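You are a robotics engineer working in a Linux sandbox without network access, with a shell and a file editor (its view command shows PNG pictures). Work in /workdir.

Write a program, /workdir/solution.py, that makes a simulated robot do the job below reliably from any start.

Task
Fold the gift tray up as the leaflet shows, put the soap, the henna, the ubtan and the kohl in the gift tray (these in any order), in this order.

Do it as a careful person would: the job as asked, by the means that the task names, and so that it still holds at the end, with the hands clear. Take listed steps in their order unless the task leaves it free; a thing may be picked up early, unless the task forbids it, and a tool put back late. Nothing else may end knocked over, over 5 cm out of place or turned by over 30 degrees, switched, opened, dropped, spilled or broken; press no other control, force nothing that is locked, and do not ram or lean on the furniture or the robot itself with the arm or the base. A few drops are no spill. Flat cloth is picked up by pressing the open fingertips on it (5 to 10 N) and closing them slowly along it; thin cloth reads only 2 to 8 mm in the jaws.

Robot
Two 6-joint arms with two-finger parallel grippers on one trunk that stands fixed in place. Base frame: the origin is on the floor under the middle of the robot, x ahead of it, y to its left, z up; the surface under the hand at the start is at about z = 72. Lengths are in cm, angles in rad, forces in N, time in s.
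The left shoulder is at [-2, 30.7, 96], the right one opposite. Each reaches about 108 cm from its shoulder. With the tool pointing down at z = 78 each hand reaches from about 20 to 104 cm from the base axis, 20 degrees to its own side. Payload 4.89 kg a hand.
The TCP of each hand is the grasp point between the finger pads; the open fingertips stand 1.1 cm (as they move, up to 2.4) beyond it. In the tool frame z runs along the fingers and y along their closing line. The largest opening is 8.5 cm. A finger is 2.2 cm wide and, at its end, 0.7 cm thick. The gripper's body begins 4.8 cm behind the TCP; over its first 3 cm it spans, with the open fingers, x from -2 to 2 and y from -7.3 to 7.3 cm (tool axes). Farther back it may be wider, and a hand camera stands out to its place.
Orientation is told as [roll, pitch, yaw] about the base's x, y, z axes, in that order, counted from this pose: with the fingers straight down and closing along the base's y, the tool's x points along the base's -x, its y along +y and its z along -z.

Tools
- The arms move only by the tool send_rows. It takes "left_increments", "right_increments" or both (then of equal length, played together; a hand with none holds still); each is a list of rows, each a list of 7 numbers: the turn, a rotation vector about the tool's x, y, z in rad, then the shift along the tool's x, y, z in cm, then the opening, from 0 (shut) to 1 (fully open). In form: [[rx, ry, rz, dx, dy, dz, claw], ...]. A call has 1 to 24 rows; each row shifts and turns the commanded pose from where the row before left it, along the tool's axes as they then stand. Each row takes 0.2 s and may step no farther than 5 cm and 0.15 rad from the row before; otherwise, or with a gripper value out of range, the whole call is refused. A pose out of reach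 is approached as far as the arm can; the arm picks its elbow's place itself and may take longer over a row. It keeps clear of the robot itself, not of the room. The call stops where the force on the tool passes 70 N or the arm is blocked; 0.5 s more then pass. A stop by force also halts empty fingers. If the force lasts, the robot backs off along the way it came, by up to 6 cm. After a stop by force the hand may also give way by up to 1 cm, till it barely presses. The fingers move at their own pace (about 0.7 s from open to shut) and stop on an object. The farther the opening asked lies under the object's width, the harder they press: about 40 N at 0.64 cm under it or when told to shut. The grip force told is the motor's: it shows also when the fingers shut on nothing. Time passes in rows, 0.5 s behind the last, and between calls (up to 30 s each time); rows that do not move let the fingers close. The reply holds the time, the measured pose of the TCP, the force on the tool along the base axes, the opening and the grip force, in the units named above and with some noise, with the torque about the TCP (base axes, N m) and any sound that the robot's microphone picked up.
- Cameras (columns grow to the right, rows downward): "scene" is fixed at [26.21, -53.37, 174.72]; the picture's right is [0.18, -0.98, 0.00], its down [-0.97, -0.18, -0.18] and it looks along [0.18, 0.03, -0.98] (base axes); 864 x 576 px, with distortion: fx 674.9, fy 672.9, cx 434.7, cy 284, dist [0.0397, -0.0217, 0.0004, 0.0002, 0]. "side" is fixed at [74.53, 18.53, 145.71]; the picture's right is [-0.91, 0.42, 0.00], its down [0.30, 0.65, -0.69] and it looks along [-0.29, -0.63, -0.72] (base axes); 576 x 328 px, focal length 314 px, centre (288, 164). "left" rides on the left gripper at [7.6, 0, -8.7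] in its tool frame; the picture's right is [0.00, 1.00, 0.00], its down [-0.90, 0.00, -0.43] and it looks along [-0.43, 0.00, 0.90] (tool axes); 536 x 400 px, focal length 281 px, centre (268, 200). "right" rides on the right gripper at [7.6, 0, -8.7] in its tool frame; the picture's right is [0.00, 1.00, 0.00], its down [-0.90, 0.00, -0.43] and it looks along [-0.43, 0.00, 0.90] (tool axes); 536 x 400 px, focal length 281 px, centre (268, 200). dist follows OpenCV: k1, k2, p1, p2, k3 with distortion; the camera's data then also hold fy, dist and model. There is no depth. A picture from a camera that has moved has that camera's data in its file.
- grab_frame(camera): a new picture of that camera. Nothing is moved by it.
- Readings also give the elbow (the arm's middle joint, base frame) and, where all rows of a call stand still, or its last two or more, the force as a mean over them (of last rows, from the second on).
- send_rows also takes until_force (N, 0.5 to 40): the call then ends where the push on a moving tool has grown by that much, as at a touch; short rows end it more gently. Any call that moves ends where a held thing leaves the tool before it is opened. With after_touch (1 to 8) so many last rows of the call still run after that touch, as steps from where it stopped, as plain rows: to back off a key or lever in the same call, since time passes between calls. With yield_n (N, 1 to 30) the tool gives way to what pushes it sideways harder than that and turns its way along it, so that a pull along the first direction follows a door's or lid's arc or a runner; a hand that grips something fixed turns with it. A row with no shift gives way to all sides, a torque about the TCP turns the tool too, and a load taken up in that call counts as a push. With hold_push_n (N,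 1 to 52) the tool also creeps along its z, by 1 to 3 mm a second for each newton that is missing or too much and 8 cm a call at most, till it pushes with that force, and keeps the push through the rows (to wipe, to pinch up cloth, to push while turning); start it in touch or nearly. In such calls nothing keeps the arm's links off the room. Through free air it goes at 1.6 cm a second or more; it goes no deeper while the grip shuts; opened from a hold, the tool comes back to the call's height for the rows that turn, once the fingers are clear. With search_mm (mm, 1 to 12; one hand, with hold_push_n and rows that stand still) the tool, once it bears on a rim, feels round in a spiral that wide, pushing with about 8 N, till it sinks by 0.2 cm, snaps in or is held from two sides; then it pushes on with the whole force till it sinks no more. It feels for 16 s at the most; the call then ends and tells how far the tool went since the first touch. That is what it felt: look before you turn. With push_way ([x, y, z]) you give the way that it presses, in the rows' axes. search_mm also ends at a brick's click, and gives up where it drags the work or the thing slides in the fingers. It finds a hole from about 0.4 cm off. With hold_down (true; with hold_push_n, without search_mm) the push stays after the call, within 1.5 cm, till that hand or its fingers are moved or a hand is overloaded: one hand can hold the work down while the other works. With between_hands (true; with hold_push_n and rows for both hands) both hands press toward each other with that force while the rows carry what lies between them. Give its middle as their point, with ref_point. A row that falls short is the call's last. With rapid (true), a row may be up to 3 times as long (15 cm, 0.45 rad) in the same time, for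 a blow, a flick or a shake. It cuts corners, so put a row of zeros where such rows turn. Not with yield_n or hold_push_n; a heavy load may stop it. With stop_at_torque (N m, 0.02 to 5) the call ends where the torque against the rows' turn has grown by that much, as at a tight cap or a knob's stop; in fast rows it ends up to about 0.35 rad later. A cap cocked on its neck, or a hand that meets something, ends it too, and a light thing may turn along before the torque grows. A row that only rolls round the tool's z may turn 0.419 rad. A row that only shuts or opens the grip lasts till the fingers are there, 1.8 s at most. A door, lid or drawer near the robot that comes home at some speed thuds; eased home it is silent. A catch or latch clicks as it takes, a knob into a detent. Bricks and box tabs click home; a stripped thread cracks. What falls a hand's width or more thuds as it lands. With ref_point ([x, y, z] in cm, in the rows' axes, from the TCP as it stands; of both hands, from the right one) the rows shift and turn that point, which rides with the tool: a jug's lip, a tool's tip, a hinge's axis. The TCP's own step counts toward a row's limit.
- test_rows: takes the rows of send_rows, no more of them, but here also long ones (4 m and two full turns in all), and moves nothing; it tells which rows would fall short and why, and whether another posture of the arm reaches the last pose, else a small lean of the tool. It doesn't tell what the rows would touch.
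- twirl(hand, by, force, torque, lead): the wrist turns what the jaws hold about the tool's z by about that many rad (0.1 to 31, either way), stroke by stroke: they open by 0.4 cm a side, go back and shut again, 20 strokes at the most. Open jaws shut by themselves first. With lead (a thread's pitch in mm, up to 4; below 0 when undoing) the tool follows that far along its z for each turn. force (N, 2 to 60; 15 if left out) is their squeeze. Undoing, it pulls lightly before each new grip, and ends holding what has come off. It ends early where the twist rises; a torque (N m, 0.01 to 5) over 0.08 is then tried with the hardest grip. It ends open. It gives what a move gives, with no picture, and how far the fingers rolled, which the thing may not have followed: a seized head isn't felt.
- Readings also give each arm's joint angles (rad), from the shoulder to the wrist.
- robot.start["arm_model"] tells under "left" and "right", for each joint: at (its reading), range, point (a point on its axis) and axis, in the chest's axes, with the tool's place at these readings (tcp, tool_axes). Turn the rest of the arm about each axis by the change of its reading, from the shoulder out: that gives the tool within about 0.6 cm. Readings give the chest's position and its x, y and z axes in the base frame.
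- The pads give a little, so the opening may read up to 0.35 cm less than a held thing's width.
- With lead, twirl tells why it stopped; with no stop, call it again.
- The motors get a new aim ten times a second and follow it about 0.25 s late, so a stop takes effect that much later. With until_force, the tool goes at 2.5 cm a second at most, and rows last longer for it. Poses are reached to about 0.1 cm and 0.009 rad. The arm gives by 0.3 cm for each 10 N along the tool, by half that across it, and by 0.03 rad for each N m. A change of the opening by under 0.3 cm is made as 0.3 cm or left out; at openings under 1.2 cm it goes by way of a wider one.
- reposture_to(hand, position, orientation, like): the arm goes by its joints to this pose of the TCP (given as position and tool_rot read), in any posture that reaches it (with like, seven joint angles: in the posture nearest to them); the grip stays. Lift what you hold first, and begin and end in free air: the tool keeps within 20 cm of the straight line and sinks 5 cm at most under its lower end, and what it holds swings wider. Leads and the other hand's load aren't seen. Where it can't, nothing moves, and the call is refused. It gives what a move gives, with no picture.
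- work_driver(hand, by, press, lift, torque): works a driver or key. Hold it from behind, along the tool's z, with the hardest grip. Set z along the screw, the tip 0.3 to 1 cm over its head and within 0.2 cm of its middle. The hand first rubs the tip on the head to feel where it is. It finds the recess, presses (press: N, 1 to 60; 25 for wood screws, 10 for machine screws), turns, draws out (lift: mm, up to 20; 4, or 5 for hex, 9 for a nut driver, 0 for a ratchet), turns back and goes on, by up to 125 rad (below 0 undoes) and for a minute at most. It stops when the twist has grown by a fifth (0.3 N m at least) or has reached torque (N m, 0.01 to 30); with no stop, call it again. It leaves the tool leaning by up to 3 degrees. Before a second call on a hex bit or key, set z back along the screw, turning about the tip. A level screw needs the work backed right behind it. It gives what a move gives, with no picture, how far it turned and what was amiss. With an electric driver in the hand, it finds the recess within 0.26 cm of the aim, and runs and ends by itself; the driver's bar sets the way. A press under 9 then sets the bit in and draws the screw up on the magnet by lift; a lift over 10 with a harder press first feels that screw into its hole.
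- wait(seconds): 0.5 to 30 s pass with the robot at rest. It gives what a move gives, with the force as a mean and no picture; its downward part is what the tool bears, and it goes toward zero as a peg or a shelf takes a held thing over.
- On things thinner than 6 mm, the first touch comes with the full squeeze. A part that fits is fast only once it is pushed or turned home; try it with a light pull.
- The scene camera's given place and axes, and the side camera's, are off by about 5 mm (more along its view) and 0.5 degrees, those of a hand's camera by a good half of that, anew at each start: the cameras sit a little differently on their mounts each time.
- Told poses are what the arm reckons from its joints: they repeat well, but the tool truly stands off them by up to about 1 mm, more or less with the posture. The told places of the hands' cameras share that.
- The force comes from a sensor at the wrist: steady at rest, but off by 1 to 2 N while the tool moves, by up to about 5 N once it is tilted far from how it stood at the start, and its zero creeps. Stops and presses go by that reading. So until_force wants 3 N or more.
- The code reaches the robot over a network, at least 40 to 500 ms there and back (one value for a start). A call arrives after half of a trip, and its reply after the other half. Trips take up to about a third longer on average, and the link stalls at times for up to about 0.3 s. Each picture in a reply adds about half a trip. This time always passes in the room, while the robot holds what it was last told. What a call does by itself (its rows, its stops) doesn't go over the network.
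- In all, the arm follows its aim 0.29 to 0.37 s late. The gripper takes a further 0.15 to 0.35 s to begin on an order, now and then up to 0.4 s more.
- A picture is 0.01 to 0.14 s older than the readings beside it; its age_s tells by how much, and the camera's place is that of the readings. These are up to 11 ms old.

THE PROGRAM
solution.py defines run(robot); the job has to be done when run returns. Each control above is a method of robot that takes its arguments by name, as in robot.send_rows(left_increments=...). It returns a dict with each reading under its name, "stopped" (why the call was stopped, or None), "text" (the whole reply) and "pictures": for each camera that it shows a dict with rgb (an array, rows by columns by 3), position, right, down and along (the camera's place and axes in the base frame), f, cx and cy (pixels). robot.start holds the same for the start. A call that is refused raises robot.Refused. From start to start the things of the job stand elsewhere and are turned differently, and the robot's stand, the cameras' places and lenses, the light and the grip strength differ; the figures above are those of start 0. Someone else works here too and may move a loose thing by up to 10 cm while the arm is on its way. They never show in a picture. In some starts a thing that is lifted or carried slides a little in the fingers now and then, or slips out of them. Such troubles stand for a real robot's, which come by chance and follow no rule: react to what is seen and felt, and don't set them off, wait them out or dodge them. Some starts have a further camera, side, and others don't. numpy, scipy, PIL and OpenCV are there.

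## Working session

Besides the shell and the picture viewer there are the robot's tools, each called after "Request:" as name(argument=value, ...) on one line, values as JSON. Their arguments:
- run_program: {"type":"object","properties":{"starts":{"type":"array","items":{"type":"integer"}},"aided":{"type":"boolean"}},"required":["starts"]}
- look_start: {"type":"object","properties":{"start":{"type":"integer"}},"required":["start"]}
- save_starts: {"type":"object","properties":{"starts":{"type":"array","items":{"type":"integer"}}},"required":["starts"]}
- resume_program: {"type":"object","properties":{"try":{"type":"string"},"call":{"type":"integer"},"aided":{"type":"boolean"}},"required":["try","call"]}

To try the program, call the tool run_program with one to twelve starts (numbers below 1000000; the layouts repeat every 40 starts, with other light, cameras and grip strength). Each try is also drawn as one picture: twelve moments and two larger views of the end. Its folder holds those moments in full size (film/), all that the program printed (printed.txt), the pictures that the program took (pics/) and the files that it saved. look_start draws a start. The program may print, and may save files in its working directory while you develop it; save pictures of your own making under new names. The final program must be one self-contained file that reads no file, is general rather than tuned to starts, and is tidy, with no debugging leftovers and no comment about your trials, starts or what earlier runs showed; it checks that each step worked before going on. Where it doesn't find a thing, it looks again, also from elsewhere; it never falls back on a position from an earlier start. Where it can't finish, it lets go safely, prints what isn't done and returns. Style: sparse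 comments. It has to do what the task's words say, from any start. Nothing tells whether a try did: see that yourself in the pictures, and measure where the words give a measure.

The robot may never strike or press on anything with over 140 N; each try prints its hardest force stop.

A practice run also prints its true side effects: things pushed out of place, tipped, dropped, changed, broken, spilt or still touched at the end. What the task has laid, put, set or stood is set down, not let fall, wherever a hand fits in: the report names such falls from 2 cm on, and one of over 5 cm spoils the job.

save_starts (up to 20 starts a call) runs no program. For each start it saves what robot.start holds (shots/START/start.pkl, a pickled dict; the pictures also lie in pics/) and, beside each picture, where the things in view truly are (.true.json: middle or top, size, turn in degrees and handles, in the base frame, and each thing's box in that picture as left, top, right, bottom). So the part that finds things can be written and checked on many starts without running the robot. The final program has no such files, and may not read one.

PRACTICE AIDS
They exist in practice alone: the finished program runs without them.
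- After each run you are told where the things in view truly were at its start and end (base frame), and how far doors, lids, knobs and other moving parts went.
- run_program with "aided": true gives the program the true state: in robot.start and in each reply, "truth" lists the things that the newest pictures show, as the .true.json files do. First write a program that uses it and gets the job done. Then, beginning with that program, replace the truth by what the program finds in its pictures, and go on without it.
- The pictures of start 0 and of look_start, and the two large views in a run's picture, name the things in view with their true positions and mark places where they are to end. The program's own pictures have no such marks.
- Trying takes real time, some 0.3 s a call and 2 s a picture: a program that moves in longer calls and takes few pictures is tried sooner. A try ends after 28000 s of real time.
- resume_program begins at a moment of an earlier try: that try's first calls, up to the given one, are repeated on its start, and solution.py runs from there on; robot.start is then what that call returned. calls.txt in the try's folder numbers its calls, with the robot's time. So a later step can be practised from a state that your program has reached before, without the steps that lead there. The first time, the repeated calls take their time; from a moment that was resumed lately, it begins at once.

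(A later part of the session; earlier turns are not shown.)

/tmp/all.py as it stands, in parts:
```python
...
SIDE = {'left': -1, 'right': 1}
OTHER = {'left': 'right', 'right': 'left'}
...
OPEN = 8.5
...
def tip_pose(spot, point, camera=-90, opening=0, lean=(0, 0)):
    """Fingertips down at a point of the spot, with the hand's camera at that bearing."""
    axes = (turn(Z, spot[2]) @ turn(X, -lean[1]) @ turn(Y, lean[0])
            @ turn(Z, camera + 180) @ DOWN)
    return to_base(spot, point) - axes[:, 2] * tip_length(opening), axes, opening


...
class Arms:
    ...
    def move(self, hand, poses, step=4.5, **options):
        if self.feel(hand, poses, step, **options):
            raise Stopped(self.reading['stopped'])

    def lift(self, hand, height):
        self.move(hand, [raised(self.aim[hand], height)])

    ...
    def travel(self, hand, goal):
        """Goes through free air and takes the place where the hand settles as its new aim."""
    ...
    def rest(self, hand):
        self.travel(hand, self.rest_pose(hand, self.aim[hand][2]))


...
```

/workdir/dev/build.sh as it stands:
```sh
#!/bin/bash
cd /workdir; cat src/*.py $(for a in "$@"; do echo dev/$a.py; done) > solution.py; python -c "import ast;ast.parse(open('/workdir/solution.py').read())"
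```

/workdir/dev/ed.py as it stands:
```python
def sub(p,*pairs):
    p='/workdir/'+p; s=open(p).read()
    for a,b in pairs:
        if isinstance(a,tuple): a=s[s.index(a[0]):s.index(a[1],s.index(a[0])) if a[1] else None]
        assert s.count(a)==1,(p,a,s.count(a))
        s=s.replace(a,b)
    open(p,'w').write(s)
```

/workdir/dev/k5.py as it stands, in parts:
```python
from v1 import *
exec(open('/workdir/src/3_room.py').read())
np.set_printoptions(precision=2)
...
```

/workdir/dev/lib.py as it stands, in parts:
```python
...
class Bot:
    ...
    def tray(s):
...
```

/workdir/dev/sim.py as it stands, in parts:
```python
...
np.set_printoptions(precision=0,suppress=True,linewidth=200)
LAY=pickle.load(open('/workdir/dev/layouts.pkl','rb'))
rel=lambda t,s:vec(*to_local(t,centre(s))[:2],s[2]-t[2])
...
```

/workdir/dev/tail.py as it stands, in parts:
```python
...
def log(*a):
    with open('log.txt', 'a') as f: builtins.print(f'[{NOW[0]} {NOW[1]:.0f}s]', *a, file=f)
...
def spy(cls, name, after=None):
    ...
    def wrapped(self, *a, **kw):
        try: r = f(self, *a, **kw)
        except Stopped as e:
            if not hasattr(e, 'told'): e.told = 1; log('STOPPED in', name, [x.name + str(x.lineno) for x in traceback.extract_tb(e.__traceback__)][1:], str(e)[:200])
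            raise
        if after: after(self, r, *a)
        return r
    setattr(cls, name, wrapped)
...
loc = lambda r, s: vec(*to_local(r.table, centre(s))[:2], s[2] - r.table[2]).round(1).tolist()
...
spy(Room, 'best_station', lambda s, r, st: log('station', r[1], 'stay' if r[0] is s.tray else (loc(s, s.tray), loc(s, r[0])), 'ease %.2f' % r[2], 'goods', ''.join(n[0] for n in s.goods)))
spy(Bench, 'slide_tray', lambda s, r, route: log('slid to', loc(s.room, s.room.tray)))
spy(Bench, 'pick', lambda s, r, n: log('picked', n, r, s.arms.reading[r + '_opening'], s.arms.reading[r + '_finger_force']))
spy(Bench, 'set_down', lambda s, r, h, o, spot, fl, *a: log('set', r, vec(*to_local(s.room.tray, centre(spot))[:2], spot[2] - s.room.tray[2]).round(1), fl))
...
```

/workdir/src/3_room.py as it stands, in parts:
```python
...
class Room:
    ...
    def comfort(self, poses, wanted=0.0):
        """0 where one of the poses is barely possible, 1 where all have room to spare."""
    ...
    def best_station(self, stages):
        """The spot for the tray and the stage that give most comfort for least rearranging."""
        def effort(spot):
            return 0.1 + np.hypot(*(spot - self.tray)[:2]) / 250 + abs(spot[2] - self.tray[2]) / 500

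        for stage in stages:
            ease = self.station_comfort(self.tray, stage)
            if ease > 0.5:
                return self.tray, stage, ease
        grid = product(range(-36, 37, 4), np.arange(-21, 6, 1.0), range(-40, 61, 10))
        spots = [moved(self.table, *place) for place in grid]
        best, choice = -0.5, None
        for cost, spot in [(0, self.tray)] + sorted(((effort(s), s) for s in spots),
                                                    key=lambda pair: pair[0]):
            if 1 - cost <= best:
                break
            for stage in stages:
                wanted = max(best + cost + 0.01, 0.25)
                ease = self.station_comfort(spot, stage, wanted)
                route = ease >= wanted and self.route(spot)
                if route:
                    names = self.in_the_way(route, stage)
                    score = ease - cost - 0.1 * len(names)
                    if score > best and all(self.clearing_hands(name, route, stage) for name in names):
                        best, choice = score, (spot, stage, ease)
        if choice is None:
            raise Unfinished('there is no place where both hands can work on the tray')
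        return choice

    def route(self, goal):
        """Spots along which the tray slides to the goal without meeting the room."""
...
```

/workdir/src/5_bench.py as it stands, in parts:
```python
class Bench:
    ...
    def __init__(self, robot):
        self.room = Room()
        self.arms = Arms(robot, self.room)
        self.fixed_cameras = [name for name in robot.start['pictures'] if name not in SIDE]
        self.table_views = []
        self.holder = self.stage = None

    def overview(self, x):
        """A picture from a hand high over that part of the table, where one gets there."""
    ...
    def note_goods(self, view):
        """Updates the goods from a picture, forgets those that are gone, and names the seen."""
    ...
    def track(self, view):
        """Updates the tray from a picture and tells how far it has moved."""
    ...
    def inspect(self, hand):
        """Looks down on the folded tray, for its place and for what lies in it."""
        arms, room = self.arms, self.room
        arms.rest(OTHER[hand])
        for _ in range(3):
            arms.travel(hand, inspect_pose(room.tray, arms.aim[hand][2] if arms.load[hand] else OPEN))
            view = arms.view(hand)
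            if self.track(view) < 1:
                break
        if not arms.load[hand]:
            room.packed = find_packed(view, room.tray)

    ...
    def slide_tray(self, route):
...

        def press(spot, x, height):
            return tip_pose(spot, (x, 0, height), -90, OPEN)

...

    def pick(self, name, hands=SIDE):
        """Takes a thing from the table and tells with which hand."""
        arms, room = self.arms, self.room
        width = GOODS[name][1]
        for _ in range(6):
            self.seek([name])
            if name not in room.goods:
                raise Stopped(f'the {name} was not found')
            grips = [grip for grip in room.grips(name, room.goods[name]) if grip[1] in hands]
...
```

```bash
cd /workdir
cat > /tmp/e.py <<'E'
import sys; sys.path.insert(0,'/workdir/dev')
from ed import sub
sub('dev/tail.py',("        if after: after(self, r, *a)\n","        try: after and after(self, r, *a)\n        except Exception as e: log('LOGERR', name, repr(e))\n"),
("lambda s, r, n: log('picked'","lambda s, r, n, *a: log('picked'"),
("log('slid to', loc(s.room, s.room.tray))","log('slid to', loc(s.room, s.room.tray), 'gain %.1f' % s.turn_gain)"))
sub('src/3_room.py',("/ 250 + abs(spot[2] - self.tray[2]) / 500","/ 200 + abs(spot[2] - self.tray[2]) / 150"),
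("if 1 - cost <= best:","if 0.9 - cost <= best:"),("score = ease - cost","score = min(ease, 0.9) - cost"))
sub('src/5_bench.py',
("        self.holder = self.stage = None\n","        self.holder = self.stage = None\n        self.turn_gain = 1.4\n"),
(("        def press(spot, x, height):","    def pick("),'''        start = room.tray
        leg = [spot for spot in route[:10] if abs(spot[2] - start[2]) < 13]

        def press(spot, x, height):
            # The fingertips slip as they turn the tray, so they turn farther than it should.
            lead = (self.turn_gain - 1) * (spot[2] - start[2])
            return tip_pose(spot, (x, 0, height), lead - 90, OPEN)

        def reach(hand, x):
            eases = [room.comfort([(hand, press(spot, x, z)) for z in (0, 16)]) for spot in leg]
            return np.clip(np.minimum.accumulate(eases), 0, 0.5)

        hand, x = max(product(SIDE, (0, -2, 2)), key=lambda way: np.sqrt(reach(*way)).sum())
        leg = leg[:max((reach(hand, x) > 0.1).sum(), 1)]
        arms.rest(OTHER[hand])
        arms.travel(hand, press(start, x, 16))
        if self.track(arms.view(hand)) > 1.5:
            return
        arms.move(hand, [press(start, x, 1)], until_force=12)
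        arms.move(hand, [press(start, x, -0.15)], 0.3)
        arms.move(hand, [press(spot, x, -0.15) for spot in leg], 1.2)
        arms.lift(hand, 16)
        room.tray = leg[-1]
        view = arms.view(hand)
        self.track(view)
        self.note_goods(view)
        if abs(leg[-1][2] - start[2]) > 3:
            share = (room.tray[2] - start[2]) / (leg[-1][2] - start[2])
            self.turn_gain = np.clip(self.turn_gain / max(share, 0.5), 1, 3)

'''),("        arms, room = self.arms, self.room\n\n        start = room.tray","        arms, room = self.arms, self.room\n        start = room.tray"))
E
python /tmp/e.py; export OMP_NUM_THREADS=1 OPENBLAS_NUM_THREADS=1; (timeout 570 python dev/sim.py 0 15 v > /tmp/s1 2>&1 &  timeout 570 python dev/sim.py 15 30 v > /tmp/s2 2>&1; wait); cat /tmp/s1 /tmp/s2 | sed 's/| arm.*s \[/[/' | cut -c1-150; dev/build.sh tail
```

```text
0 wr1.0[-12,5,6] by:s er0.9[0,6,0] el0.9[-8,-5,10] er0.7 pr1.0 []
1 wr1.0[-18,3,-1] by:s er0.9[-1,6,0] el0.9[-8,-12,0] er0.9[-4,10,0] pr1.0 []
2 wl1.0[-36,2,-7] by:s by:u el1.0 er0.8[-9,2,-2] el1.0[4,0,0] pr1.0 []
3 wr1.0 er1.0 el0.9[-6,-1,0] er1.0 pr1.0[-4,0,0] draw:k draw:h []
4 wl1.0[-34,-1,-1] by:s by:h by:u el1.0 er0.9[-9,1,0] el1.0[4,0,0] pr1.0 []
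5 wr0.8 er1.0[-6,0,2] el1.0[-8,0,0] by:s er1.0 pr0.9[-8,-5,0] []
6 wr0.9[-8,-2,-3] er0.6 el1.0[-4,0,0] by:u er0.9 pr0.9[-12,-2,0] draw:k draw:h []
7 wr0.6 er0.9 el1.0[-6,0,2] er1.0 pr0.9[-12,-3,0] []
8 wr0.9[3,2,-1] er0.9[-4,-2,0] el0.9[-8,0,0] er0.6 pr1.0[-12,0,0] []
9 wl1.0[-18,0,0] by:s el1.0 er0.9[-16,2,0] el1.0 pr1.0 []
10 wr0.9[-25,2,-4] by:s by:u er0.9[0,7,0] el0.9[-4,-6,0] er0.5 pr1.0 []
11 wl1.0[-35,0,1] by:s by:h by:u el1.0 er0.4[-4,4,-10] el1.0[4,0,0] pr1.0 []
12 wl1.0[-31,9,3] by:s by:u el1.0 er0.9[-8,5,0] el1.0 pr1.0 []
13 wl0.6 by:h el1.0 er1.0 el1.0 pr0.7 []
14 wl1.0 el1.0 er1.0 el1.0 pr1.0 []
15 wl0.6 el1.0 er1.0 el1.0 pr0.8 []
16 wr0.9[-5,0,-1] er0.9[-4,-1,0] el0.9[-4,-1,10] er1.0 pr1.0[-16,1,0] []
17 wr0.9 er1.0 el0.9[-2,2,-3] er1.0 pr0.9[-4,-4,0] []
18 wr0.9[-23,1,3] by:s by:u er0.7[0,7,0] el1.0[4,-5,0] er0.7[-4,5,0] pr1.0 []
19 wl1.0[-29,0,-1] by:s by:u el1.0 er0.7[-8,4,0] el1.0[4,0,0] pr1.0 []
20 wl1.0[-13,-2,14] by:s el1.0 er0.9[-14,6,2] el1.0 pr1.0 []
21 wl1.0 by:u el1.0 er1.0 el1.0 pr0.9[-2,-3,0] []
22 wl1.0 el1.0 er1.0 el1.0 pr0.9[-4,0,4] draw:h []
23 wr0.7 er0.9[-5,0,0] el1.0[-20,-4,0] by:s er0.9[3,7,0] pr0.9[-8,-4,0] []
24 wl1.0[-6,1,26] el1.0 by:s er1.0[8,7,0] el0.9[-4,-3,0] pr0.9[-4,-6,0] []
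25 wl1.0[-24,0,-1] by:s by:u el1.0 er1.0[-8,6,0] el1.0[4,0,0] pr1.0 []
26 wr0.9[-2,-3,6] by:h er0.8 el1.0[-8,2,0] er1.0 pr1.0[-12,0,0] []
27 wl1.0[-13,5,13] by:s el1.0 er1.0[-12,8,0] by:u el1.0 pr1.0 []
28 wl1.0[-8,-6,-2] by:u el1.0 er0.9[0,7,0] el1.0[0,-3,0] pr0.6 []
29 wr1.0[0,2,-4] by:h er1.0 el0.9[-4,0,0] er1.0 pr1.0 []
```

Request:
run_program(starts=[46,48,49,51,58,59,63,64,67,68], aided=true)

```text
start 46: the program ran to its end; ended at 726 s after 268 calls; force stops 1, the hardest at 71 N; side effects: none; picture: runs/047_start46/film.png
truly, at the start (base frame, cm): gift tray middle [81.3, -29.3, 72.1], turned -45.0 degrees; soap middle [48.3, 8.2, 73.3], turned -157.0 degrees; gift tray inside top [81.5, -29.0, 72.3], turned -45.0 degrees; henna middle [103.9, -52.1, 73.1], turned 13.0 degrees; ubtan middle [58.1, -0.8, 73.5], turned -88.0 degrees; kohl middle [110.6, -33.7, 73.1], turned 8.0 degrees; gift tray left front ear middle [64.9, -26.6, 72.1], turned to 0.0 degrees (shut 90.0, open 0.0); gift tray front wall middle [74.3, -36.2, 72.1], turned to 0.0 degrees (shut 90.0, open 0.0); gift tray left inner wall middle [66.4, -14.5, 72.1], turned to 0.0 degrees (shut 90.0, open 0.0); gift tray left outer wall middle [71.3, -19.4, 72.1], turned to 0.0 degrees (shut 90.0, open 0.0); gift tray left wall top middle [68.9, -16.9, 72.1], turned to 0.0 degrees (shut 90.0, open 0.0); gift tray right front ear middle [84.0, -45.6, 72.1], turned to 0.0 degrees (shut 90.0, open 0.0)
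truly, at the end (base frame, cm): gift tray middle [70.8, -24.3, 72.1], turned -37.0 degrees; soap middle [48.3, 8.2, 73.3], turned -157.0 degrees; gift tray inside top [71.1, -23.9, 72.3], turned -37.0 degrees; henna middle [103.9, -52.1, 73.1], turned 13.0 degrees; ubtan middle [58.1, -0.8, 73.5], turned -88.0 degrees; kohl middle [110.6, -33.7, 73.1], turned 8.0 degrees; gift tray left wall top middle [62.5, -17.9, 78.4], turned to 91.8 degrees (shut 90.0, open 0.0); gift tray left inner wall middle [62.8, -18.1, 75.3], turned to 87.6 degrees (shut 90.0, open 0.0); gift tray front wall middle [66.7, -29.6, 75.3], turned to 87.7 degrees (shut 90.0, open 0.0); gift tray back wall middle [74.9, -18.9, 75.3], turned to 87.7 degrees (shut 90.0, open 0.0); gift tray left outer wall middle [62.2, -17.7, 75.3], turned to 89.5 degrees (shut 90.0, open 0.0); gift tray left front ear middle [60.2, -20.9, 75.3], turned to 89.6 degrees (shut 90.0, open 0.0); gift tray left back ear middle [64.8, -14.9, 75.3], turned to 89.6 degrees (shut 90.0, open 0.0); gift tray right inner wall middle [83.3, -33.7, 77.7], turned to 4.3 degrees (shut 90.0, open 0.0); gift tray right front ear middle [77.2, -33.8, 75.3], turned to 83.1 degrees (shut 90.0, open 0.0); gift tray right back ear middle [81.8, -27.8, 75.3], turned to 83.0 degrees (shut 90.0, open 0.0)
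truly, parts that move: gift tray left front ear turns from 90 (shut) to 0 (open) degrees: 0 at the start, -18.4 to 144.1 on the way, 89.6 at the end; gift tray front wall turns from 90 (shut) to 0 (open) degrees: 0 at the start, 0 to 143 on the way, 87.7 at the end; gift tray left inner wall turns from 90 (shut) to 0 (open) degrees: 0 at the start, 0 to 110.7 on the way, 87.6 at the end; gift tray left outer wall turns from 90 (shut) to 0 (open) degrees: 0 at the start, 0 to 90.6 on the way, 89.5 at the end; gift tray left wall top turns from 90 (shut) to 0 (open) degrees: 0 at the start, 0 to 93.9 on the way, 91.8 at the end; gift tray right front ear turns from 90 (shut) to 0 (open) degrees: 0 at the start, -18.4 to 141.6 on the way, 83.1 at the end; gift tray back wall turns from 90 (shut) to 0 (open) degrees: 0 at the start, 0 to 142 on the way, 87.7 at the end; gift tray right outer wall turns from 90 (shut) to 0 (open) degrees: 0 at the start, -4.8 to 89.7 on the way, 17.7 at the end

start 48: the program ran to its end; ended at 978 s after 404 calls; force stops 0; side effects: none; picture: runs/047_start48/film.png
truly, at the start (base frame, cm): gift tray middle [49.4, -45.7, 72.1], turned 106.0 degrees; soap middle [48.2, -5.8, 73.3], turned 137.0 degrees; gift tray inside top [49.0, -45.8, 72.3], turned 106.0 degrees; henna middle [66.4, -76.8, 73.1], turned -9.0 degrees; ubtan middle [70.6, 3.7, 73.5], turned -29.0 degrees; kohl middle [80.2, -58.8, 73.1], turned 165.0 degrees; gift tray back wall middle [39.9, -48.3, 72.1], turned to 0.0 degrees (shut 90.0, open 0.0); gift tray left back ear middle [43.7, -61.2, 72.1], turned to 0.0 degrees (shut 90.0, open 0.0); gift tray left outer wall middle [53.1, -59.2, 72.1], turned to 0.0 degrees (shut 90.0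, open 0.0); gift tray left wall top middle [54.1, -62.5, 72.1], turned to 0.0 degrees (shut 90.0, open 0.0); gift tray left inner wall middle [55.0, -65.8, 72.1], turned to 0.0 degrees (shut 90.0, open 0.0); gift tray right back ear middle [36.5, -35.3, 72.1], turned to 0.0 degrees (shut 90.0, open 0.0); gift tray front wall middle [58.8, -43.0, 72.1], turned to 0.0 degrees (shut 90.0, open 0.0); gift tray left front ear middle [62.3, -56.1, 72.1], turned to 0.0 degrees (shut 90.0, open 0.0); gift tray right outer wall middle [45.6, -32.2, 72.1], turned to 0.0 degrees (shut 90.0, open 0.0); leaflet middle [73.9, -28.9, 85.3], turned -69.0 degrees
truly, at the end (base frame, cm): gift tray middle [47.1, -28.2, 72.1], turned 116.0 degrees; soap middle [45.0, -23.5, 73.6], turned -91.0 degrees; gift tray inside top [46.7, -28.3, 72.3], turned 116.0 degrees; henna middle [49.2, -32.4, 73.4], turned 82.0 degrees; ubtan middle [43.8, -30.3, 73.8], turned 5.0 degrees; kohl middle [50.8, -26.1, 73.4], turned -128.0 degrees; gift tray front wall middle [53.1, -25.2, 75.3], turned to 89.4 degrees (shut 90.0, open 0.0); gift tray right wall top middle [42.5, -18.7, 78.4], turned to 92.7 degrees (shut 90.0, open 0.0); gift tray left wall top middle [51.7, -37.6, 78.4], turned to 93.7 degrees (shut 90.0, open 0.0); gift tray back wall middle [41.1, -31.1, 75.3], turned to 89.4 degrees (shut 90.0, open 0.0); gift tray right inner wall middle [42.7, -19.0, 75.3], turned to 86.6 degrees (shut 90.0, open 0.0); gift tray left inner wall middle [51.5, -37.3, 75.3], turned to 85.7 degrees (shut 90.0, open 0.0); gift tray right outer wall middle [42.4, -18.4, 75.3], turned to 89.6 degrees (shut 90.0, open 0.0); gift tray left outer wall middle [51.8, -37.9, 75.3], turned to 89.6 degrees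 (shut 90.0, open 0.0); gift tray right back ear middle [39.2, -20.3, 75.2], turned to 89.6 degrees (shut 90.0, open 0.0); gift tray left back ear middle [48.4, -39.2, 75.2], turned to 89.6 degrees (shut 90.0, open 0.0)
truly, parts that move: gift tray back wall turns from 90 (shut) to 0 (open) degrees: 0 at the start, 0 to 143.2 on the way, 89.4 at the end; gift tray left back ear turns from 90 (shut) to 0 (open) degrees: 0 at the start, -19 to 145 on the way, 89.6 at the end; gift tray left outer wall turns from 90 (shut) to 0 (open) degrees: 0 at the start, 0 to 90.4 on the way, 89.6 at the end; gift tray left wall top turns from 90 (shut) to 0 (open) degrees: 0 at the start, 0 to 99.5 on the way, 93.7 at the end; gift tray left inner wall turns from 90 (shut) to 0 (open) degrees: 0 at the start, 0 to 108.7 on the way, 85.7 at the end; gift tray right back ear turns from 90 (shut) to 0 (open) degrees: 0 at the start, -19 to 142.3 on the way, 89.6 at the end; gift tray front wall turns from 90 (shut) to 0 (open) degrees: 0 at the start, 0 to 142 on the way, 89.4 at the end; gift tray left front ear turns from 90 (shut) to 0 (open) degrees: 0 at the start, -14.8 to 139.7 on the way, 89.6 at the end

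start 49: the program ran to its end; ended at 871 s after 334 calls; force stops 0; side effects: none; picture: runs/047_start49/film.png
truly, at the start (base frame, cm): gift tray middle [45.4, -47.2, 72.1], turned -83.0 degrees; soap middle [41.4, -5.9, 73.3], turned 7.0 degrees; gift tray inside top [45.8, -47.2, 72.3], turned -83.0 degrees; henna middle [69.3, -84.1, 73.1], turned 95.0 degrees; ubtan middle [68.9, -21.0, 73.5], turned -120.0 degrees; kohl middle [36.2, -89.6, 73.1], turned 167.0 degrees; gift tray right front ear middle [37.5, -61.8, 72.1], turned to 0.0 degrees (shut 90.0, open 0.0); gift tray right inner wall middle [48.0, -68.0, 72.1], turned to 0.0 degrees (shut 90.0, open 0.0); gift tray right wall top middle [47.6, -64.6, 72.1], turned to 0.0 degrees (shut 90.0, open 0.0); gift tray right outer wall middle [47.2, -61.1, 72.1], turned to 0.0 degrees (shut 90.0, open 0.0); gift tray front wall middle [35.7, -48.5, 72.1], turned to 0.0 degrees (shut 90.0, open 0.0); gift tray left inner wall middle [42.8, -26.5, 72.1], turned to 0.0 degrees (shut 90.0, open 0.0); gift tray right back ear middle [56.7, -59.4, 72.1], turned to 0.0 degrees (shut 90.0, open 0.0); gift tray left wall top middle [43.2, -29.9, 72.1], turned to 0.0 degrees (shut 90.0, open 0.0); gift tray left back ear middle [53.3, -32.6, 72.1], turned to 0.0 degrees (shut 90.0, open 0.0)
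truly, at the end (base frame, cm): gift tray middle [50.0, -14.5, 72.1], turned -83.0 degrees; soap middle [49.4, -9.4, 73.6], turned 70.0 degrees; gift tray inside top [50.4, -14.5, 72.3], turned -83.0 degrees; henna middle [50.8, -19.3, 73.4], turned -116.0 degrees; ubtan middle [46.4, -15.6, 73.8], turned -54.0 degrees; kohl middle [54.0, -13.9, 73.4], turned -131.0 degrees; gift tray back wall middle [56.6, -13.7, 75.3], turned to 89.4 degrees (shut 90.0, open 0.0); gift tray left wall top middle [48.7, -4.1, 78.4], turned to 92.9 degrees (shut 90.0, open 0.0); gift tray right wall top middle [51.3, -25.0, 78.4], turned to 92.2 degrees (shut 90.0, open 0.0); gift tray front wall middle [43.4, -15.3, 75.3], turned to 89.4 degrees (shut 90.0, open 0.0); gift tray left inner wall middle [48.8, -4.5, 75.3], turned to 86.4 degrees (shut 90.0, open 0.0); gift tray right inner wall middle [51.2, -24.6, 75.3], turned to 87.2 degrees (shut 90.0, open 0.0); gift tray left outer wall middle [48.7, -3.8, 75.3], turned to 89.6 degrees (shut 90.0, open 0.0); gift tray right outer wall middle [51.3, -25.3, 75.3], turned to 89.6 degrees (shut 90.0, open 0.0); gift tray left front ear middle [45.1, -4.5, 75.2], turned to 89.6 degrees (shut 90.0, open 0.0); gift tray right front ear middle [47.6, -25.4, 75.2], turned to 89.6 degrees (shut 90.0, open 0.0)
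truly, parts that move: gift tray right front ear turns from 90 (shut) to 0 (open) degrees: 0 at the start, -16 to 143.9 on the way, 89.6 at the end; gift tray right inner wall turns from 90 (shut) to 0 (open) degrees: 0 at the start, 0 to 114.1 on the way, 87.2 at the end; gift tray right wall top turns from 90 (shut) to 0 (open) degrees: 0 at the start, 0 to 93.4 on the way, 92.2 at the end; gift tray right outer wall turns from 90 (shut) to 0 (open) degrees: 0 at the start, 0 to 90.9 on the way, 89.6 at the end; gift tray front wall turns from 90 (shut) to 0 (open) degrees: 0 at the start, 0 to 142.1 on the way, 89.4 at the end; gift tray left inner wall turns from 90 (shut) to 0 (open) degrees: 0 at the start, 0 to 108.1 on the way, 86.4 at the end; gift tray right back ear turns from 90 (shut) to 0 (open) degrees: 0 at the start, -11.5 to 141.1 on the way, 89.6 at the end; gift tray left wall top turns from 90 (shut) to 0 (open) degrees: 0 at the start, 0 to 99.1 on the way, 92.9 at the end

start 51: the program ran to its end; ended at 882 s after 346 calls; force stops 0; side effects: none; picture: runs/047_start51/film.png
truly, at the start (base frame, cm): gift tray middle [41.1, -56.8, 72.1], turned -84.0 degrees; soap middle [42.7, -14.9, 73.3], turned 158.0 degrees; gift tray inside top [41.5, -56.8, 72.3], turned -84.0 degrees; henna middle [33.8, -86.4, 73.1], turned -158.0 degrees; ubtan middle [49.1, -23.9, 73.5], turned -48.0 degrees; kohl middle [65.2, -77.4, 73.1], turned -46.0 degrees; gift tray right front ear middle [32.9, -71.3, 72.1], turned to 0.0 degrees (shut 90.0, open 0.0); gift tray front wall middle [31.3, -57.9, 72.1], turned to 0.0 degrees (shut 90.0, open 0.0); gift tray right inner wall middle [43.3, -77.6, 72.1], turned to 0.0 degrees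 (shut 90.0, open 0.0); gift tray right wall top middle [42.9, -74.2, 72.1], turned to 0.0 degrees (shut 90.0, open 0.0); gift tray right outer wall middle [42.6, -70.7, 72.1], turned to 0.0 degrees (shut 90.0, open 0.0); gift tray left inner wall middle [38.8, -36.0, 72.1], turned to 0.0 degrees (shut 90.0, open 0.0); gift tray left wall top middle [39.2, -39.4, 72.1], turned to 0.0 degrees (shut 90.0, open 0.0); gift tray left back ear middle [49.2, -42.4, 72.1], turned to 0.0 degrees (shut 90.0, open 0.0); gift tray left outer wall middle [39.5, -42.9, 72.1], turned to 0.0 degrees (shut 90.0, open 0.0); leaflet middle [67.9, -43.4, 85.3], turned -92.0 degrees
truly, at the end (base frame, cm): gift tray middle [47.6, -20.3, 72.1], turned -93.0 degrees; soap middle [47.9, -15.2, 73.6], turned -121.0 degrees; gift tray inside top [48.0, -20.3, 72.3], turned -93.0 degrees; henna middle [47.5, -25.1, 73.4], turned 54.0 degrees; ubtan middle [43.8, -20.5, 73.8], turned -3.0 degrees; kohl middle [51.8, -20.2, 73.4], turned -11.0 degrees; gift tray back wall middle [54.3, -20.7, 75.3], turned to 89.3 degrees (shut 90.0, open 0.0); gift tray left wall top middle [48.2, -9.8, 78.4], turned to 92.9 degrees (shut 90.0, open 0.0); gift tray right wall top middle [47.1, -30.8, 78.4], turned to 93.6 degrees (shut 90.0, open 0.0); gift tray front wall middle [41.0, -19.9, 75.3], turned to 89.3 degrees (shut 90.0, open 0.0); gift tray left inner wall middle [48.2, -10.2, 75.3], turned to 86.5 degrees (shut 90.0, open 0.0); gift tray right inner wall middle [47.1, -30.4, 75.3], turned to 85.7 degrees (shut 90.0, open 0.0); gift tray left outer wall middle [48.2, -9.5, 75.3], turned to 89.6 degrees (shut 90.0, open 0.0); gift tray right outer wall middle [47.0, -31.1, 75.3], turned to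 89.6 degrees (shut 90.0, open 0.0); gift tray left front ear middle [44.5, -9.6, 75.2], turned to 89.6 degrees (shut 90.0, open 0.0); gift tray right front ear middle [43.4, -30.6, 75.2], turned to 89.6 degrees (shut 90.0, open 0.0)
truly, parts that move: gift tray right front ear turns from 90 (shut) to 0 (open) degrees: 0 at the start, -18.4 to 145 on the way, 89.6 at the end; gift tray front wall turns from 90 (shut) to 0 (open) degrees: 0 at the start, 0 to 143 on the way, 89.3 at the end; gift tray right inner wall turns from 90 (shut) to 0 (open) degrees: 0 at the start, 0 to 111 on the way, 85.7 at the end; gift tray right wall top turns from 90 (shut) to 0 (open) degrees: 0 at the start, 0 to 94.9 on the way, 93.6 at the end; gift tray right outer wall turns from 90 (shut) to 0 (open) degrees: 0 at the start, 0 to 90.2 on the way, 89.6 at the end; gift tray left inner wall turns from 90 (shut) to 0 (open) degrees: 0 at the start, 0 to 110.1 on the way, 86.5 at the end; gift tray left wall top turns from 90 (shut) to 0 (open) degrees: 0 at the start, 0 to 99.4 on the way, 92.9 at the end; gift tray left back ear turns from 90 (shut) to 0 (open) degrees: 0 at the start, -13.8 to 138.1 on the way, 89.6 at the end

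start 58: the program ran to its end; ended at 1047 s after 386 calls; force stops 0; side effects: none; picture: runs/047_start58/film.png
truly, at the start (base frame, cm): gift tray middle [40.7, -40.4, 72.1], turned -118.0 degrees; soap middle [60.2, -8.8, 73.3], turned 54.0 degrees; gift tray inside top [41.0, -40.5, 72.3], turned -118.0 degrees; henna middle [36.4, -96.3, 73.1], turned 51.0 degrees; ubtan middle [58.7, -26.9, 73.5], turned 54.0 degrees; kohl middle [36.0, -80.7, 73.1], turned -25.0 degrees; gift tray left inner wall middle [50.6, -21.9, 72.1], turned to 0.0 degrees (shut 90.0, open 0.0); gift tray left wall top middle [49.0, -24.9, 72.1], turned to 0.0 degrees (shut 90.0, open 0.0); gift tray left outer wall middle [47.3, -28.0, 72.1], turned to 0.0 degrees (shut 90.0, open 0.0); gift tray left front ear middle [38.5, -23.9, 72.1], turned to 0.0 degrees (shut 90.0, open 0.0); gift tray left back ear middle [55.6, -33.1, 72.1], turned to 0.0 degrees (shut 90.0, open 0.0); gift tray right inner wall middle [30.8, -58.8, 72.1], turned to 0.0 degrees (shut 90.0, open 0.0)
truly, at the end (base frame, cm): gift tray middle [56.3, -20.1, 72.1], turned -126.0 degrees; soap middle [59.4, -16.1, 73.6], turned 27.0 degrees; gift tray inside top [56.6, -20.4, 72.3], turned -126.0 degrees; henna middle [53.8, -24.0, 73.4], turned -159.0 degrees; ubtan middle [53.0, -18.4, 73.8], turned 2.0 degrees; kohl middle [59.8, -22.2, 73.4], turned 11.0 degrees; gift tray back wall middle [61.7, -24.1, 75.3], turned to 89.3 degrees (shut 90.0, open 0.0); gift tray right wall top middle [50.1, -28.7, 78.4], turned to 93.1 degrees (shut 90.0, open 0.0); gift tray left wall top middle [62.5, -11.6, 78.4], turned to 93.6 degrees (shut 90.0, open 0.0); gift tray front wall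 middle [50.9, -16.2, 75.3], turned to 89.4 degrees (shut 90.0, open 0.0); gift tray right inner wall middle [50.3, -28.4, 75.3], turned to 86.3 degrees (shut 90.0, open 0.0); gift tray left inner wall middle [62.2, -11.9, 75.3], turned to 85.8 degrees (shut 90.0, open 0.0); gift tray right outer wall middle [49.9, -28.9, 75.3], turned to 89.6 degrees (shut 90.0, open 0.0); gift tray left outer wall middle [62.7, -11.4, 75.3], turned to 89.6 degrees (shut 90.0, open 0.0); gift tray right front ear middle [47.1, -26.5, 75.2], turned to 89.6 degrees (shut 90.0, open 0.0); gift tray left front ear middle [59.5, -9.5, 75.2], turned to 89.6 degrees (shut 90.0, open 0.0)
truly, parts that move: gift tray left inner wall turns from 90 (shut) to 0 (open) degrees: 0 at the start, 0 to 111.4 on the way, 85.8 at the end; gift tray left wall top turns from 90 (shut) to 0 (open) degrees: 0 at the start, 0 to 94.9 on the way, 93.6 at the end; gift tray left outer wall turns from 90 (shut) to 0 (open) degrees: 0 at the start, 0 to 90.4 on the way, 89.6 at the end; gift tray left front ear turns from 90 (shut) to 0 (open) degrees: 0 at the start, -16.9 to 143.2 on the way, 89.6 at the end; gift tray left back ear turns from 90 (shut) to 0 (open) degrees: 0 at the start, -14.4 to 142 on the way, 89.6 at the end; gift tray right inner wall turns from 90 (shut) to 0 (open) degrees: 0 at the start, 0 to 107.6 on the way, 86.3 at the end; gift tray back wall turns from 90 (shut) to 0 (open) degrees: 0 at the start, 0 to 141.8 on the way, 89.3 at the end; gift tray front wall turns from 90 (shut) to 0 (open) degrees: 0 at the start, 0 to 142.4 on the way, 89.4 at the end

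start 59: the program ran to its end; ended at 872 s after 357 calls; force stops 0; side effects: none; picture: runs/047_start59/film.png
truly, at the start (base frame, cm): gift tray middle [40.2, -53.3, 72.1], turned -86.0 degrees; soap middle [52.9, -30.6, 73.3], turned -89.0 degrees; gift tray inside top [40.6, -53.3, 72.3], turned -86.0 degrees; henna middle [25.9, -76.2, 73.1], turned -43.0 degrees; ubtan middle [54.4, -22.1, 73.5], turned -97.0 degrees; kohl middle [42.6, -83.6, 73.1], turned 65.0 degrees; gift tray front wall middle [30.4, -54.0, 72.1], turned to 0.0 degrees (shut 90.0, open 0.0); gift tray left outer wall middle [39.3, -39.4, 72.1], turned to 0.0 degrees (shut 90.0, open 0.0); gift tray left front ear middle [29.7, -40.5, 72.1], turned to 0.0 degrees (shut 90.0, open 0.0); gift tray left wall top middle [39.1, -35.9, 72.1], turned to 0.0 degrees (shut 90.0, open 0.0); gift tray back wall middle [50.0, -52.7, 72.1], turned to 0.0 degrees (shut 90.0, open 0.0); gift tray left back ear middle [49.0, -39.3, 72.1], turned to 0.0 degrees (shut 90.0, open 0.0); gift tray left inner wall middle [38.9, -32.5, 72.1], turned to 0.0 degrees (shut 90.0, open 0.0); gift tray right outer wall middle [41.1, -67.3, 72.1], turned to 0.0 degrees (shut 90.0, open 0.0); gift tray right front ear middle [31.4, -67.4, 72.1], turned to 0.0 degrees (shut 90.0, open 0.0); gift tray right back ear middle [50.7, -66.2, 72.1], turned to 0.0 degrees (shut 90.0, open 0.0)
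truly, at the end (base frame, cm): gift tray middle [48.5, -18.6, 72.1], turned -87.0 degrees; soap middle [48.2, -13.5, 73.6], turned 66.0 degrees; gift tray inside top [48.9, -18.6, 72.3], turned -87.0 degrees; henna middle [48.9, -23.6, 73.4], turned 60.0 degrees; ubtan middle [44.8, -19.3, 73.8], turned -90.0 degrees; kohl middle [52.5, -18.1, 73.4], turned 128.0 degrees; gift tray back wall middle [55.1, -18.2, 75.3], turned to 89.3 degrees (shut 90.0, open 0.0); gift tray left wall top middle [47.9, -8.1, 78.4], turned to 92.9 degrees (shut 90.0, open 0.0); gift tray right wall top middle [49.1, -29.1, 78.4], turned to 93.5 degrees (shut 90.0, open 0.0); gift tray front wall middle [41.8, -19.0, 75.3], turned to 89.3 degrees (shut 90.0, open 0.0); gift tray left inner wall middle [47.9, -8.5, 75.3], turned to 86.5 degrees (shut 90.0, open 0.0); gift tray right inner wall middle [49.0, -28.8, 75.3], turned to 85.8 degrees (shut 90.0, open 0.0); gift tray left outer wall middle [47.8, -7.8, 75.3], turned to 89.6 degrees (shut 90.0, open 0.0); gift tray right outer wall middle [49.1, -29.5, 75.3], turned to 89.6 degrees (shut 90.0, open 0.0); gift tray left front ear middle [44.2, -8.4, 75.2], turned to 89.6 degrees (shut 90.0, open 0.0); gift tray right front ear middle [45.4, -29.3, 75.2], turned to 89.6 degrees (shut 90.0, open 0.0)
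truly, parts that move: gift tray front wall turns from 90 (shut) to 0 (open) degrees: 0 at the start, 0 to 141.9 on the way, 89.3 at the end; gift tray left outer wall turns from 90 (shut) to 0 (open) degrees: 0 at the start, 0 to 90.4 on the way, 89.6 at the end; gift tray left front ear turns from 90 (shut) to 0 (open) degrees: 0 at the start, -14.7 to 141.5 on the way, 89.6 at the end; gift tray left wall top turns from 90 (shut) to 0 (open) degrees: 0 at the start, 0 to 99.3 on the way, 92.9 at the end; gift tray back wall turns from 90 (shut) to 0 (open) degrees: 0 at the start, 0 to 141.3 on the way, 89.3 at the end; gift tray left back ear turns from 90 (shut) to 0 (open) degrees: 0 at the start, -13.3 to 139.9 on the way, 89.6 at the end; gift tray left inner wall turns from 90 (shut) to 0 (open) degrees: 0 at the start, 0 to 109 on the way, 86.5 at the end; gift tray right outer wall turns from 90 (shut) to 0 (open) degrees: 0 at the start, 0 to 90.3 on the way, 89.6 at the end

start 63: the program ran to its end; ended at 970 s after 348 calls; force stops 1, the hardest at 70 N; side effects: none; picture: runs/047_start63/film.png
truly, at the start (base frame, cm): gift tray middle [47.3, -51.3, 72.1], turned -70.0 degrees; soap middle [54.4, -17.4, 73.3], turned 23.0 degrees; gift tray inside top [47.7, -51.2, 72.3], turned -70.0 degrees; henna middle [50.9, -85.7, 73.1], turned -18.0 degrees; ubtan middle [68.3, -14.0, 73.5], turned 177.0 degrees; kohl middle [40.4, -80.9, 73.1], turned -52.0 degrees; gift tray right front ear middle [42.7, -67.3, 72.1], turned to 0.0 degrees (shut 90.0, open 0.0)
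truly, at the end (base frame, cm): gift tray middle [48.1, -26.0, 72.1], turned -70.0 degrees; soap middle [46.5, -21.2, 73.6], turned 83.0 degrees; gift tray inside top [48.5, -25.9, 72.3], turned -70.0 degrees; henna middle [50.0, -30.6, 73.4], turned 76.0 degrees; ubtan middle [44.8, -27.7, 73.8], turned -141.0 degrees; kohl middle [51.8, -24.3, 73.4], turned 31.0 degrees; gift tray back wall middle [54.4, -23.8, 75.3], turned to 89.4 degrees (shut 90.0, open 0.0); gift tray left wall top middle [44.6, -16.1, 78.4], turned to 90.7 degrees (shut 90.0, open 0.0); gift tray right wall top middle [51.6, -35.9, 78.4], turned to 93.7 degrees (shut 90.0, open 0.0); gift tray front wall middle [41.8, -28.2, 75.3], turned to 89.4 degrees (shut 90.0, open 0.0); gift tray left inner wall middle [44.7, -16.5, 75.3], turned to 88.6 degrees (shut 90.0, open 0.0); gift tray right inner wall middle [51.5, -35.6, 75.3], turned to 85.7 degrees (shut 90.0, open 0.0); gift tray left outer wall middle [44.5, -15.8, 75.3], turned to 89.6 degrees (shut 90.0, open 0.0); gift tray right outer wall middle [51.7, -36.2, 75.3], turned to 89.6 degrees (shut 90.0, open 0.0); gift tray left front ear middle [41.1, -17.3, 75.2], turned to 89.6 degrees (shut 90.0, open 0.0); gift tray right front ear middle [48.2, -37.1, 75.2], turned to 89.6 degrees (shut 90.0, open 0.0)
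truly, parts that move: gift tray right front ear turns from 90 (shut) to 0 (open) degrees: 0 at the start, -20 to 144 on the way, 89.6 at the end; gift tray back wall turns from 90 (shut) to 0 (open) degrees: 0 at the start, 0 to 141.9 on the way, 89.4 at the end; gift tray front wall turns from 90 (shut) to 0 (open) degrees: 0 at the start, 0 to 143.6 on the way, 89.4 at the end; gift tray right outer wall turns from 90 (shut) to 0 (open) degrees: 0 at the start, 0 to 90 on the way, 89.6 at the end; gift tray left outer wall turns from 90 (shut) to 0 (open) degrees: 0 at the start, 0 to 90.4 on the way, 89.6 at the end; gift tray right back ear turns from 90 (shut) to 0 (open) degrees: 0 at the start, -14.6 to 141.5 on the way, 89.6 at the end; gift tray left back ear turns from 90 (shut) to 0 (open) degrees: 0 at the start, -14.6 to 140.7 on the way, 89.6 at the end; gift tray right wall top turns from 90 (shut) to 0 (open) degrees: 0 at the start, 0 to 98.6 on the way, 93.7 at the end

start 64: the program ran to its end; ended at 857 s after 351 calls; force stops 0; side effects: none; picture: runs/047_start64/film.png
truly, at the start (base frame, cm): gift tray middle [46.8, -33.7, 72.1], turned -109.0 degrees; soap middle [45.1, 4.0, 73.3], turned 44.0 degrees; gift tray inside top [47.2, -33.8, 72.3], turned -109.0 degrees; henna middle [47.0, -68.9, 73.1], turned 166.0 degrees; ubtan middle [56.7, -2.6, 73.5], turned -169.0 degrees; kohl middle [63.0, -63.4, 73.1], turned 41.0 degrees; gift tray left inner wall middle [53.8, -13.9, 72.1], turned to 0.0 degrees (shut 90.0, open 0.0); gift tray left wall top middle [52.6, -17.2, 72.1], turned to 0.0 degrees (shut 90.0, open 0.0); gift tray left front ear middle [42.2, -17.7, 72.1], turned to 0.0 degrees (shut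 90.0, open 0.0); gift tray left outer wall middle [51.5, -20.5, 72.1], turned to 0.0 degrees (shut 90.0, open 0.0); gift tray right inner wall middle [39.9, -53.4, 72.1], turned to 0.0 degrees (shut 90.0, open 0.0); gift tray right wall top middle [41.0, -50.2, 72.1], turned to 0.0 degrees (shut 90.0, open 0.0); gift tray right outer wall middle [42.2, -46.9, 72.1], turned to 0.0 degrees (shut 90.0, open 0.0); gift tray right back ear middle [51.5, -49.6, 72.1], turned to 0.0 degrees (shut 90.0, open 0.0); gift tray right front ear middle [33.2, -43.2, 72.1], turned to 0.0 degrees (shut 90.0, open 0.0); gift tray left back ear middle [60.4, -24.2, 72.1], turned to 0.0 degrees (shut 90.0, open 0.0)
truly, at the end (base frame, cm): gift tray middle [54.1, -24.2, 72.1], turned -86.0 degrees; soap middle [53.7, -19.1, 73.6], turned 68.0 degrees; gift tray inside top [54.5, -24.2, 72.3], turned -86.0 degrees; henna middle [54.7, -29.1, 73.4], turned -119.0 degrees; ubtan middle [50.6, -25.0, 73.8], turned -120.0 degrees; kohl middle [58.2, -23.5, 73.4], turned 69.0 degrees; gift tray back wall middle [60.8, -23.7, 75.3], turned to 89.3 degrees (shut 90.0, open 0.0); gift tray left wall top middle [53.3, -13.7, 78.4], turned to 92.8 degrees (shut 90.0, open 0.0); gift tray right wall top middle [54.9, -34.7, 78.4], turned to 93.5 degrees (shut 90.0, open 0.0); gift tray front wall middle [47.4, -24.7, 75.3], turned to 89.3 degrees (shut 90.0, open 0.0); gift tray left inner wall middle [53.3, -14.1, 75.3], turned to 86.5 degrees (shut 90.0, open 0.0); gift tray right inner wall middle [54.9, -34.3, 75.3], turned to 85.8 degrees (shut 90.0, open 0.0); gift tray left outer wall middle [53.2, -13.4, 75.3], turned to 89.6 degrees (shut 90.0, open 0.0); gift tray right outer wall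 middle [54.9, -35.0, 75.3], turned to 89.6 degrees (shut 90.0, open 0.0); gift tray left front ear middle [49.6, -14.0, 75.2], turned to 89.6 degrees (shut 90.0, open 0.0); gift tray right front ear middle [51.2, -35.0, 75.2], turned to 89.6 degrees (shut 90.0, open 0.0)
truly, parts that move: gift tray left inner wall turns from 90 (shut) to 0 (open) degrees: 0 at the start, 0 to 109.5 on the way, 86.5 at the end; gift tray left wall top turns from 90 (shut) to 0 (open) degrees: 0 at the start, 0 to 99.7 on the way, 92.8 at the end; gift tray left front ear turns from 90 (shut) to 0 (open) degrees: 0 at the start, -17.3 to 143.1 on the way, 89.6 at the end; gift tray left outer wall turns from 90 (shut) to 0 (open) degrees: 0 at the start, 0 to 90.4 on the way, 89.6 at the end; gift tray right inner wall turns from 90 (shut) to 0 (open) degrees: 0 at the start, 0 to 112.3 on the way, 85.8 at the end; gift tray right wall top turns from 90 (shut) to 0 (open) degrees: 0 at the start, 0 to 94.9 on the way, 93.5 at the end; gift tray right outer wall turns from 90 (shut) to 0 (open) degrees: 0 at the start, 0 to 90.3 on the way, 89.6 at the end; gift tray right back ear turns from 90 (shut) to 0 (open) degrees: 0 at the start, -11.6 to 141.2 on the way, 89.6 at the end

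start 67: the program ran to its end; ended at 843 s after 343 calls; force stops 0; side effects: none; picture: runs/047_start67/film.png
truly, at the start (base frame, cm): gift tray middle [41.6, -40.8, 72.1], turned 77.0 degrees; soap middle [41.6, -6.4, 73.3], turned -158.0 degrees; gift tray inside top [41.2, -40.7, 72.3], turned 77.0 degrees; henna middle [55.0, -84.2, 73.1], turned -168.0 degrees; ubtan middle [49.4, 5.3, 73.5], turned 109.0 degrees; kohl middle [57.8, -66.6, 73.1], turned -147.0 degrees; gift tray right inner wall middle [46.2, -20.4, 72.1], turned to 0.0 degrees (shut 90.0, open 0.0); gift tray right wall top middle [45.4, -23.8, 72.1], turned to 0.0 degrees (shut 90.0, open 0.0); leaflet middle [74.7, -28.6, 85.3], turned -80.0 degrees; gift tray right front ear middle [54.0, -29.8, 72.1], turned to 0.0 degrees (shut 90.0, open 0.0); gift tray right outer wall middle [44.6, -27.2, 72.1], turned to 0.0 degrees (shut 90.0, open 0.0); gift tray left front ear middle [48.1, -56.1, 72.1], turned to 0.0 degrees (shut 90.0, open 0.0); gift tray left outer wall middle [38.5, -54.5, 72.1], turned to 0.0 degrees (shut 90.0, open 0.0); gift tray left wall top middle [37.8, -57.9, 72.1], turned to 0.0 degrees (shut 90.0, open 0.0); gift tray left inner wall middle [37.0, -61.2, 72.1], turned to 0.0 degrees (shut 90.0, open 0.0); gift tray front wall middle [51.2, -43.0, 72.1], turned to 0.0 degrees (shut 90.0, open 0.0)
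truly, at the end (base frame, cm): gift tray middle [48.5, -26.6, 72.1], turned 89.0 degrees; soap middle [48.7, -21.7, 73.6], turned -118.0 degrees; gift tray inside top [48.1, -26.6, 72.3], turned 89.0 degrees; henna middle [48.7, -31.6, 73.4], turned -124.0 degrees; ubtan middle [44.9, -27.2, 73.8], turned 130.0 degrees; kohl middle [52.8, -26.3, 73.4], turned -122.0 degrees; gift tray front wall middle [55.2, -26.7, 75.3], turned to 89.3 degrees (shut 90.0, open 0.0); gift tray left wall top middle [48.4, -37.2, 78.4], turned to 93.5 degrees (shut 90.0, open 0.0); gift tray right wall top middle [48.7, -16.1, 78.4], turned to 93.1 degrees (shut 90.0, open 0.0); gift tray back wall middle [41.9, -26.5, 75.3], turned to 89.3 degrees (shut 90.0, open 0.0); gift tray left inner wall middle [48.4, -36.8, 75.3], turned to 85.8 degrees (shut 90.0, open 0.0); gift tray right inner wall middle [48.7, -16.5, 75.3], turned to 86.2 degrees (shut 90.0, open 0.0); gift tray left outer wall middle [48.4, -37.5, 75.3], turned to 89.6 degrees (shut 90.0, open 0.0); gift tray right outer wall middle [48.7, -15.8, 75.3], turned to 89.6 degrees (shut 90.0, open 0.0); gift tray left back ear middle [44.7, -37.1, 75.2], turned to 89.6 degrees (shut 90.0, open 0.0); gift tray right back ear middle [45.0, -16.1, 75.2], turned to 89.6 degrees (shut 90.0, open 0.0)
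truly, parts that move: gift tray right inner wall turns from 90 (shut) to 0 (open) degrees: 0 at the start, 0 to 108.7 on the way, 86.2 at the end; gift tray right wall top turns from 90 (shut) to 0 (open) degrees: 0 at the start, 0 to 99.2 on the way, 93.1 at the end; gift tray right front ear turns from 90 (shut) to 0 (open) degrees: 0 at the start, -13 to 140.6 on the way, 89.6 at the end; gift tray right outer wall turns from 90 (shut) to 0 (open) degrees: 0 at the start, 0 to 90.4 on the way, 89.6 at the end; gift tray left front ear turns from 90 (shut) to 0 (open) degrees: 0 at the start, -13 to 140.9 on the way, 89.6 at the end; gift tray left outer wall turns from 90 (shut) to 0 (open) degrees: 0 at the start, 0 to 90.6 on the way, 89.6 at the end; gift tray left wall top turns from 90 (shut) to 0 (open) degrees: 0 at the start, 0 to 94.9 on the way, 93.5 at the end; gift tray left inner wall turns from 90 (shut) to 0 (open) degrees: 0 at the start, 0 to 114.6 on the way, 85.8 at the end

start 68: the program ran to its end; ended at 810 s after 321 calls; force stops 0; side effects: none; picture: runs/047_start68/film.png
truly, at the start (base frame, cm): gift tray middle [55.0, -34.4, 72.1], turned -86.0 degrees; soap middle [57.3, 7.9, 73.3], turned 6.0 degrees; gift tray inside top [55.4, -34.3, 72.3], turned -86.0 degrees; henna middle [84.3, -69.4, 73.1], turned 36.0 degrees; ubtan middle [49.5, -8.0, 73.5], turned 134.0 degrees; kohl middle [54.4, -65.3, 73.1], turned 61.0 degrees; gift tray left inner wall middle [53.4, -13.5, 72.1], turned to 0.0 degrees (shut 90.0, open 0.0); gift tray left wall top middle [53.6, -16.9, 72.1], turned to 0.0 degrees (shut 90.0, open 0.0); gift tray right front ear middle [46.3, -48.5, 72.1], turned to 0.0 degrees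 (shut 90.0, open 0.0); gift tray left outer wall middle [53.9, -20.4, 72.1], turned to 0.0 degrees (shut 90.0, open 0.0); gift tray left front ear middle [44.3, -21.7, 72.1], turned to 0.0 degrees (shut 90.0, open 0.0); gift tray front wall middle [45.2, -35.1, 72.1], turned to 0.0 degrees (shut 90.0, open 0.0); gift tray left back ear middle [63.6, -20.2, 72.1], turned to 0.0 degrees (shut 90.0, open 0.0); gift tray right outer wall middle [56.0, -48.3, 72.1], turned to 0.0 degrees (shut 90.0, open 0.0); gift tray right wall top middle [56.3, -51.8, 72.1], turned to 0.0 degrees (shut 90.0, open 0.0); gift tray right inner wall middle [56.6, -55.2, 72.1], turned to 0.0 degrees (shut 90.0, open 0.0)
truly, at the end (base frame, cm): gift tray middle [53.9, -22.4, 72.1], turned -89.0 degrees; soap middle [53.9, -17.1, 73.6], turned 64.0 degrees; gift tray inside top [54.3, -22.3, 72.3], turned -89.0 degrees; henna middle [54.2, -27.2, 73.4], turned 58.0 degrees; ubtan middle [50.2, -23.0, 73.8], turned -166.0 degrees; kohl middle [58.1, -21.9, 73.4], turned 90.0 degrees; gift tray back wall middle [60.6, -22.2, 75.3], turned to 89.3 degrees (shut 90.0, open 0.0); gift tray left wall top middle [53.7, -11.8, 78.4], turned to 92.8 degrees (shut 90.0, open 0.0); gift tray right wall top middle [54.2, -32.9, 78.4], turned to 93.6 degrees (shut 90.0, open 0.0); gift tray front wall middle [47.3, -22.5, 75.3], turned to 89.4 degrees (shut 90.0, open 0.0); gift tray left inner wall middle [53.7, -12.2, 75.3], turned to 86.5 degrees (shut 90.0, open 0.0); gift tray right inner wall middle [54.2, -32.5, 75.3], turned to 85.8 degrees (shut 90.0, open 0.0); gift tray left outer wall middle [53.7, -11.5, 75.3], turned to 89.6 degrees (shut 90.0, open 0.0); gift tray right outer wall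 middle [54.2, -33.2, 75.3], turned to 89.6 degrees (shut 90.0, open 0.0); gift tray left front ear middle [50.0, -11.9, 75.2], turned to 89.6 degrees (shut 90.0, open 0.0); gift tray right front ear middle [50.5, -32.9, 75.2], turned to 89.6 degrees (shut 90.0, open 0.0)
truly, parts that move: gift tray left inner wall turns from 90 (shut) to 0 (open) degrees: 0 at the start, 0 to 109.9 on the way, 86.5 at the end; gift tray left wall top turns from 90 (shut) to 0 (open) degrees: 0 at the start, 0 to 99.6 on the way, 92.8 at the end; gift tray right front ear turns from 90 (shut) to 0 (open) degrees: 0 at the start, -18.9 to 145.5 on the way, 89.6 at the end; gift tray left outer wall turns from 90 (shut) to 0 (open) degrees: 0 at the start, 0 to 90.4 on the way, 89.6 at the end; gift tray left front ear turns from 90 (shut) to 0 (open) degrees: 0 at the start, -18.9 to 144.5 on the way, 89.6 at the end; gift tray front wall turns from 90 (shut) to 0 (open) degrees: 0 at the start, 0 to 143.2 on the way, 89.4 at the end; gift tray left back ear turns from 90 (shut) to 0 (open) degrees: 0 at the start, -12.2 to 137 on the way, 89.6 at the end; gift tray right outer wall turns from 90 (shut) to 0 (open) degrees: 0 at the start, 0 to 90.7 on the way, 89.6 at the end
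```

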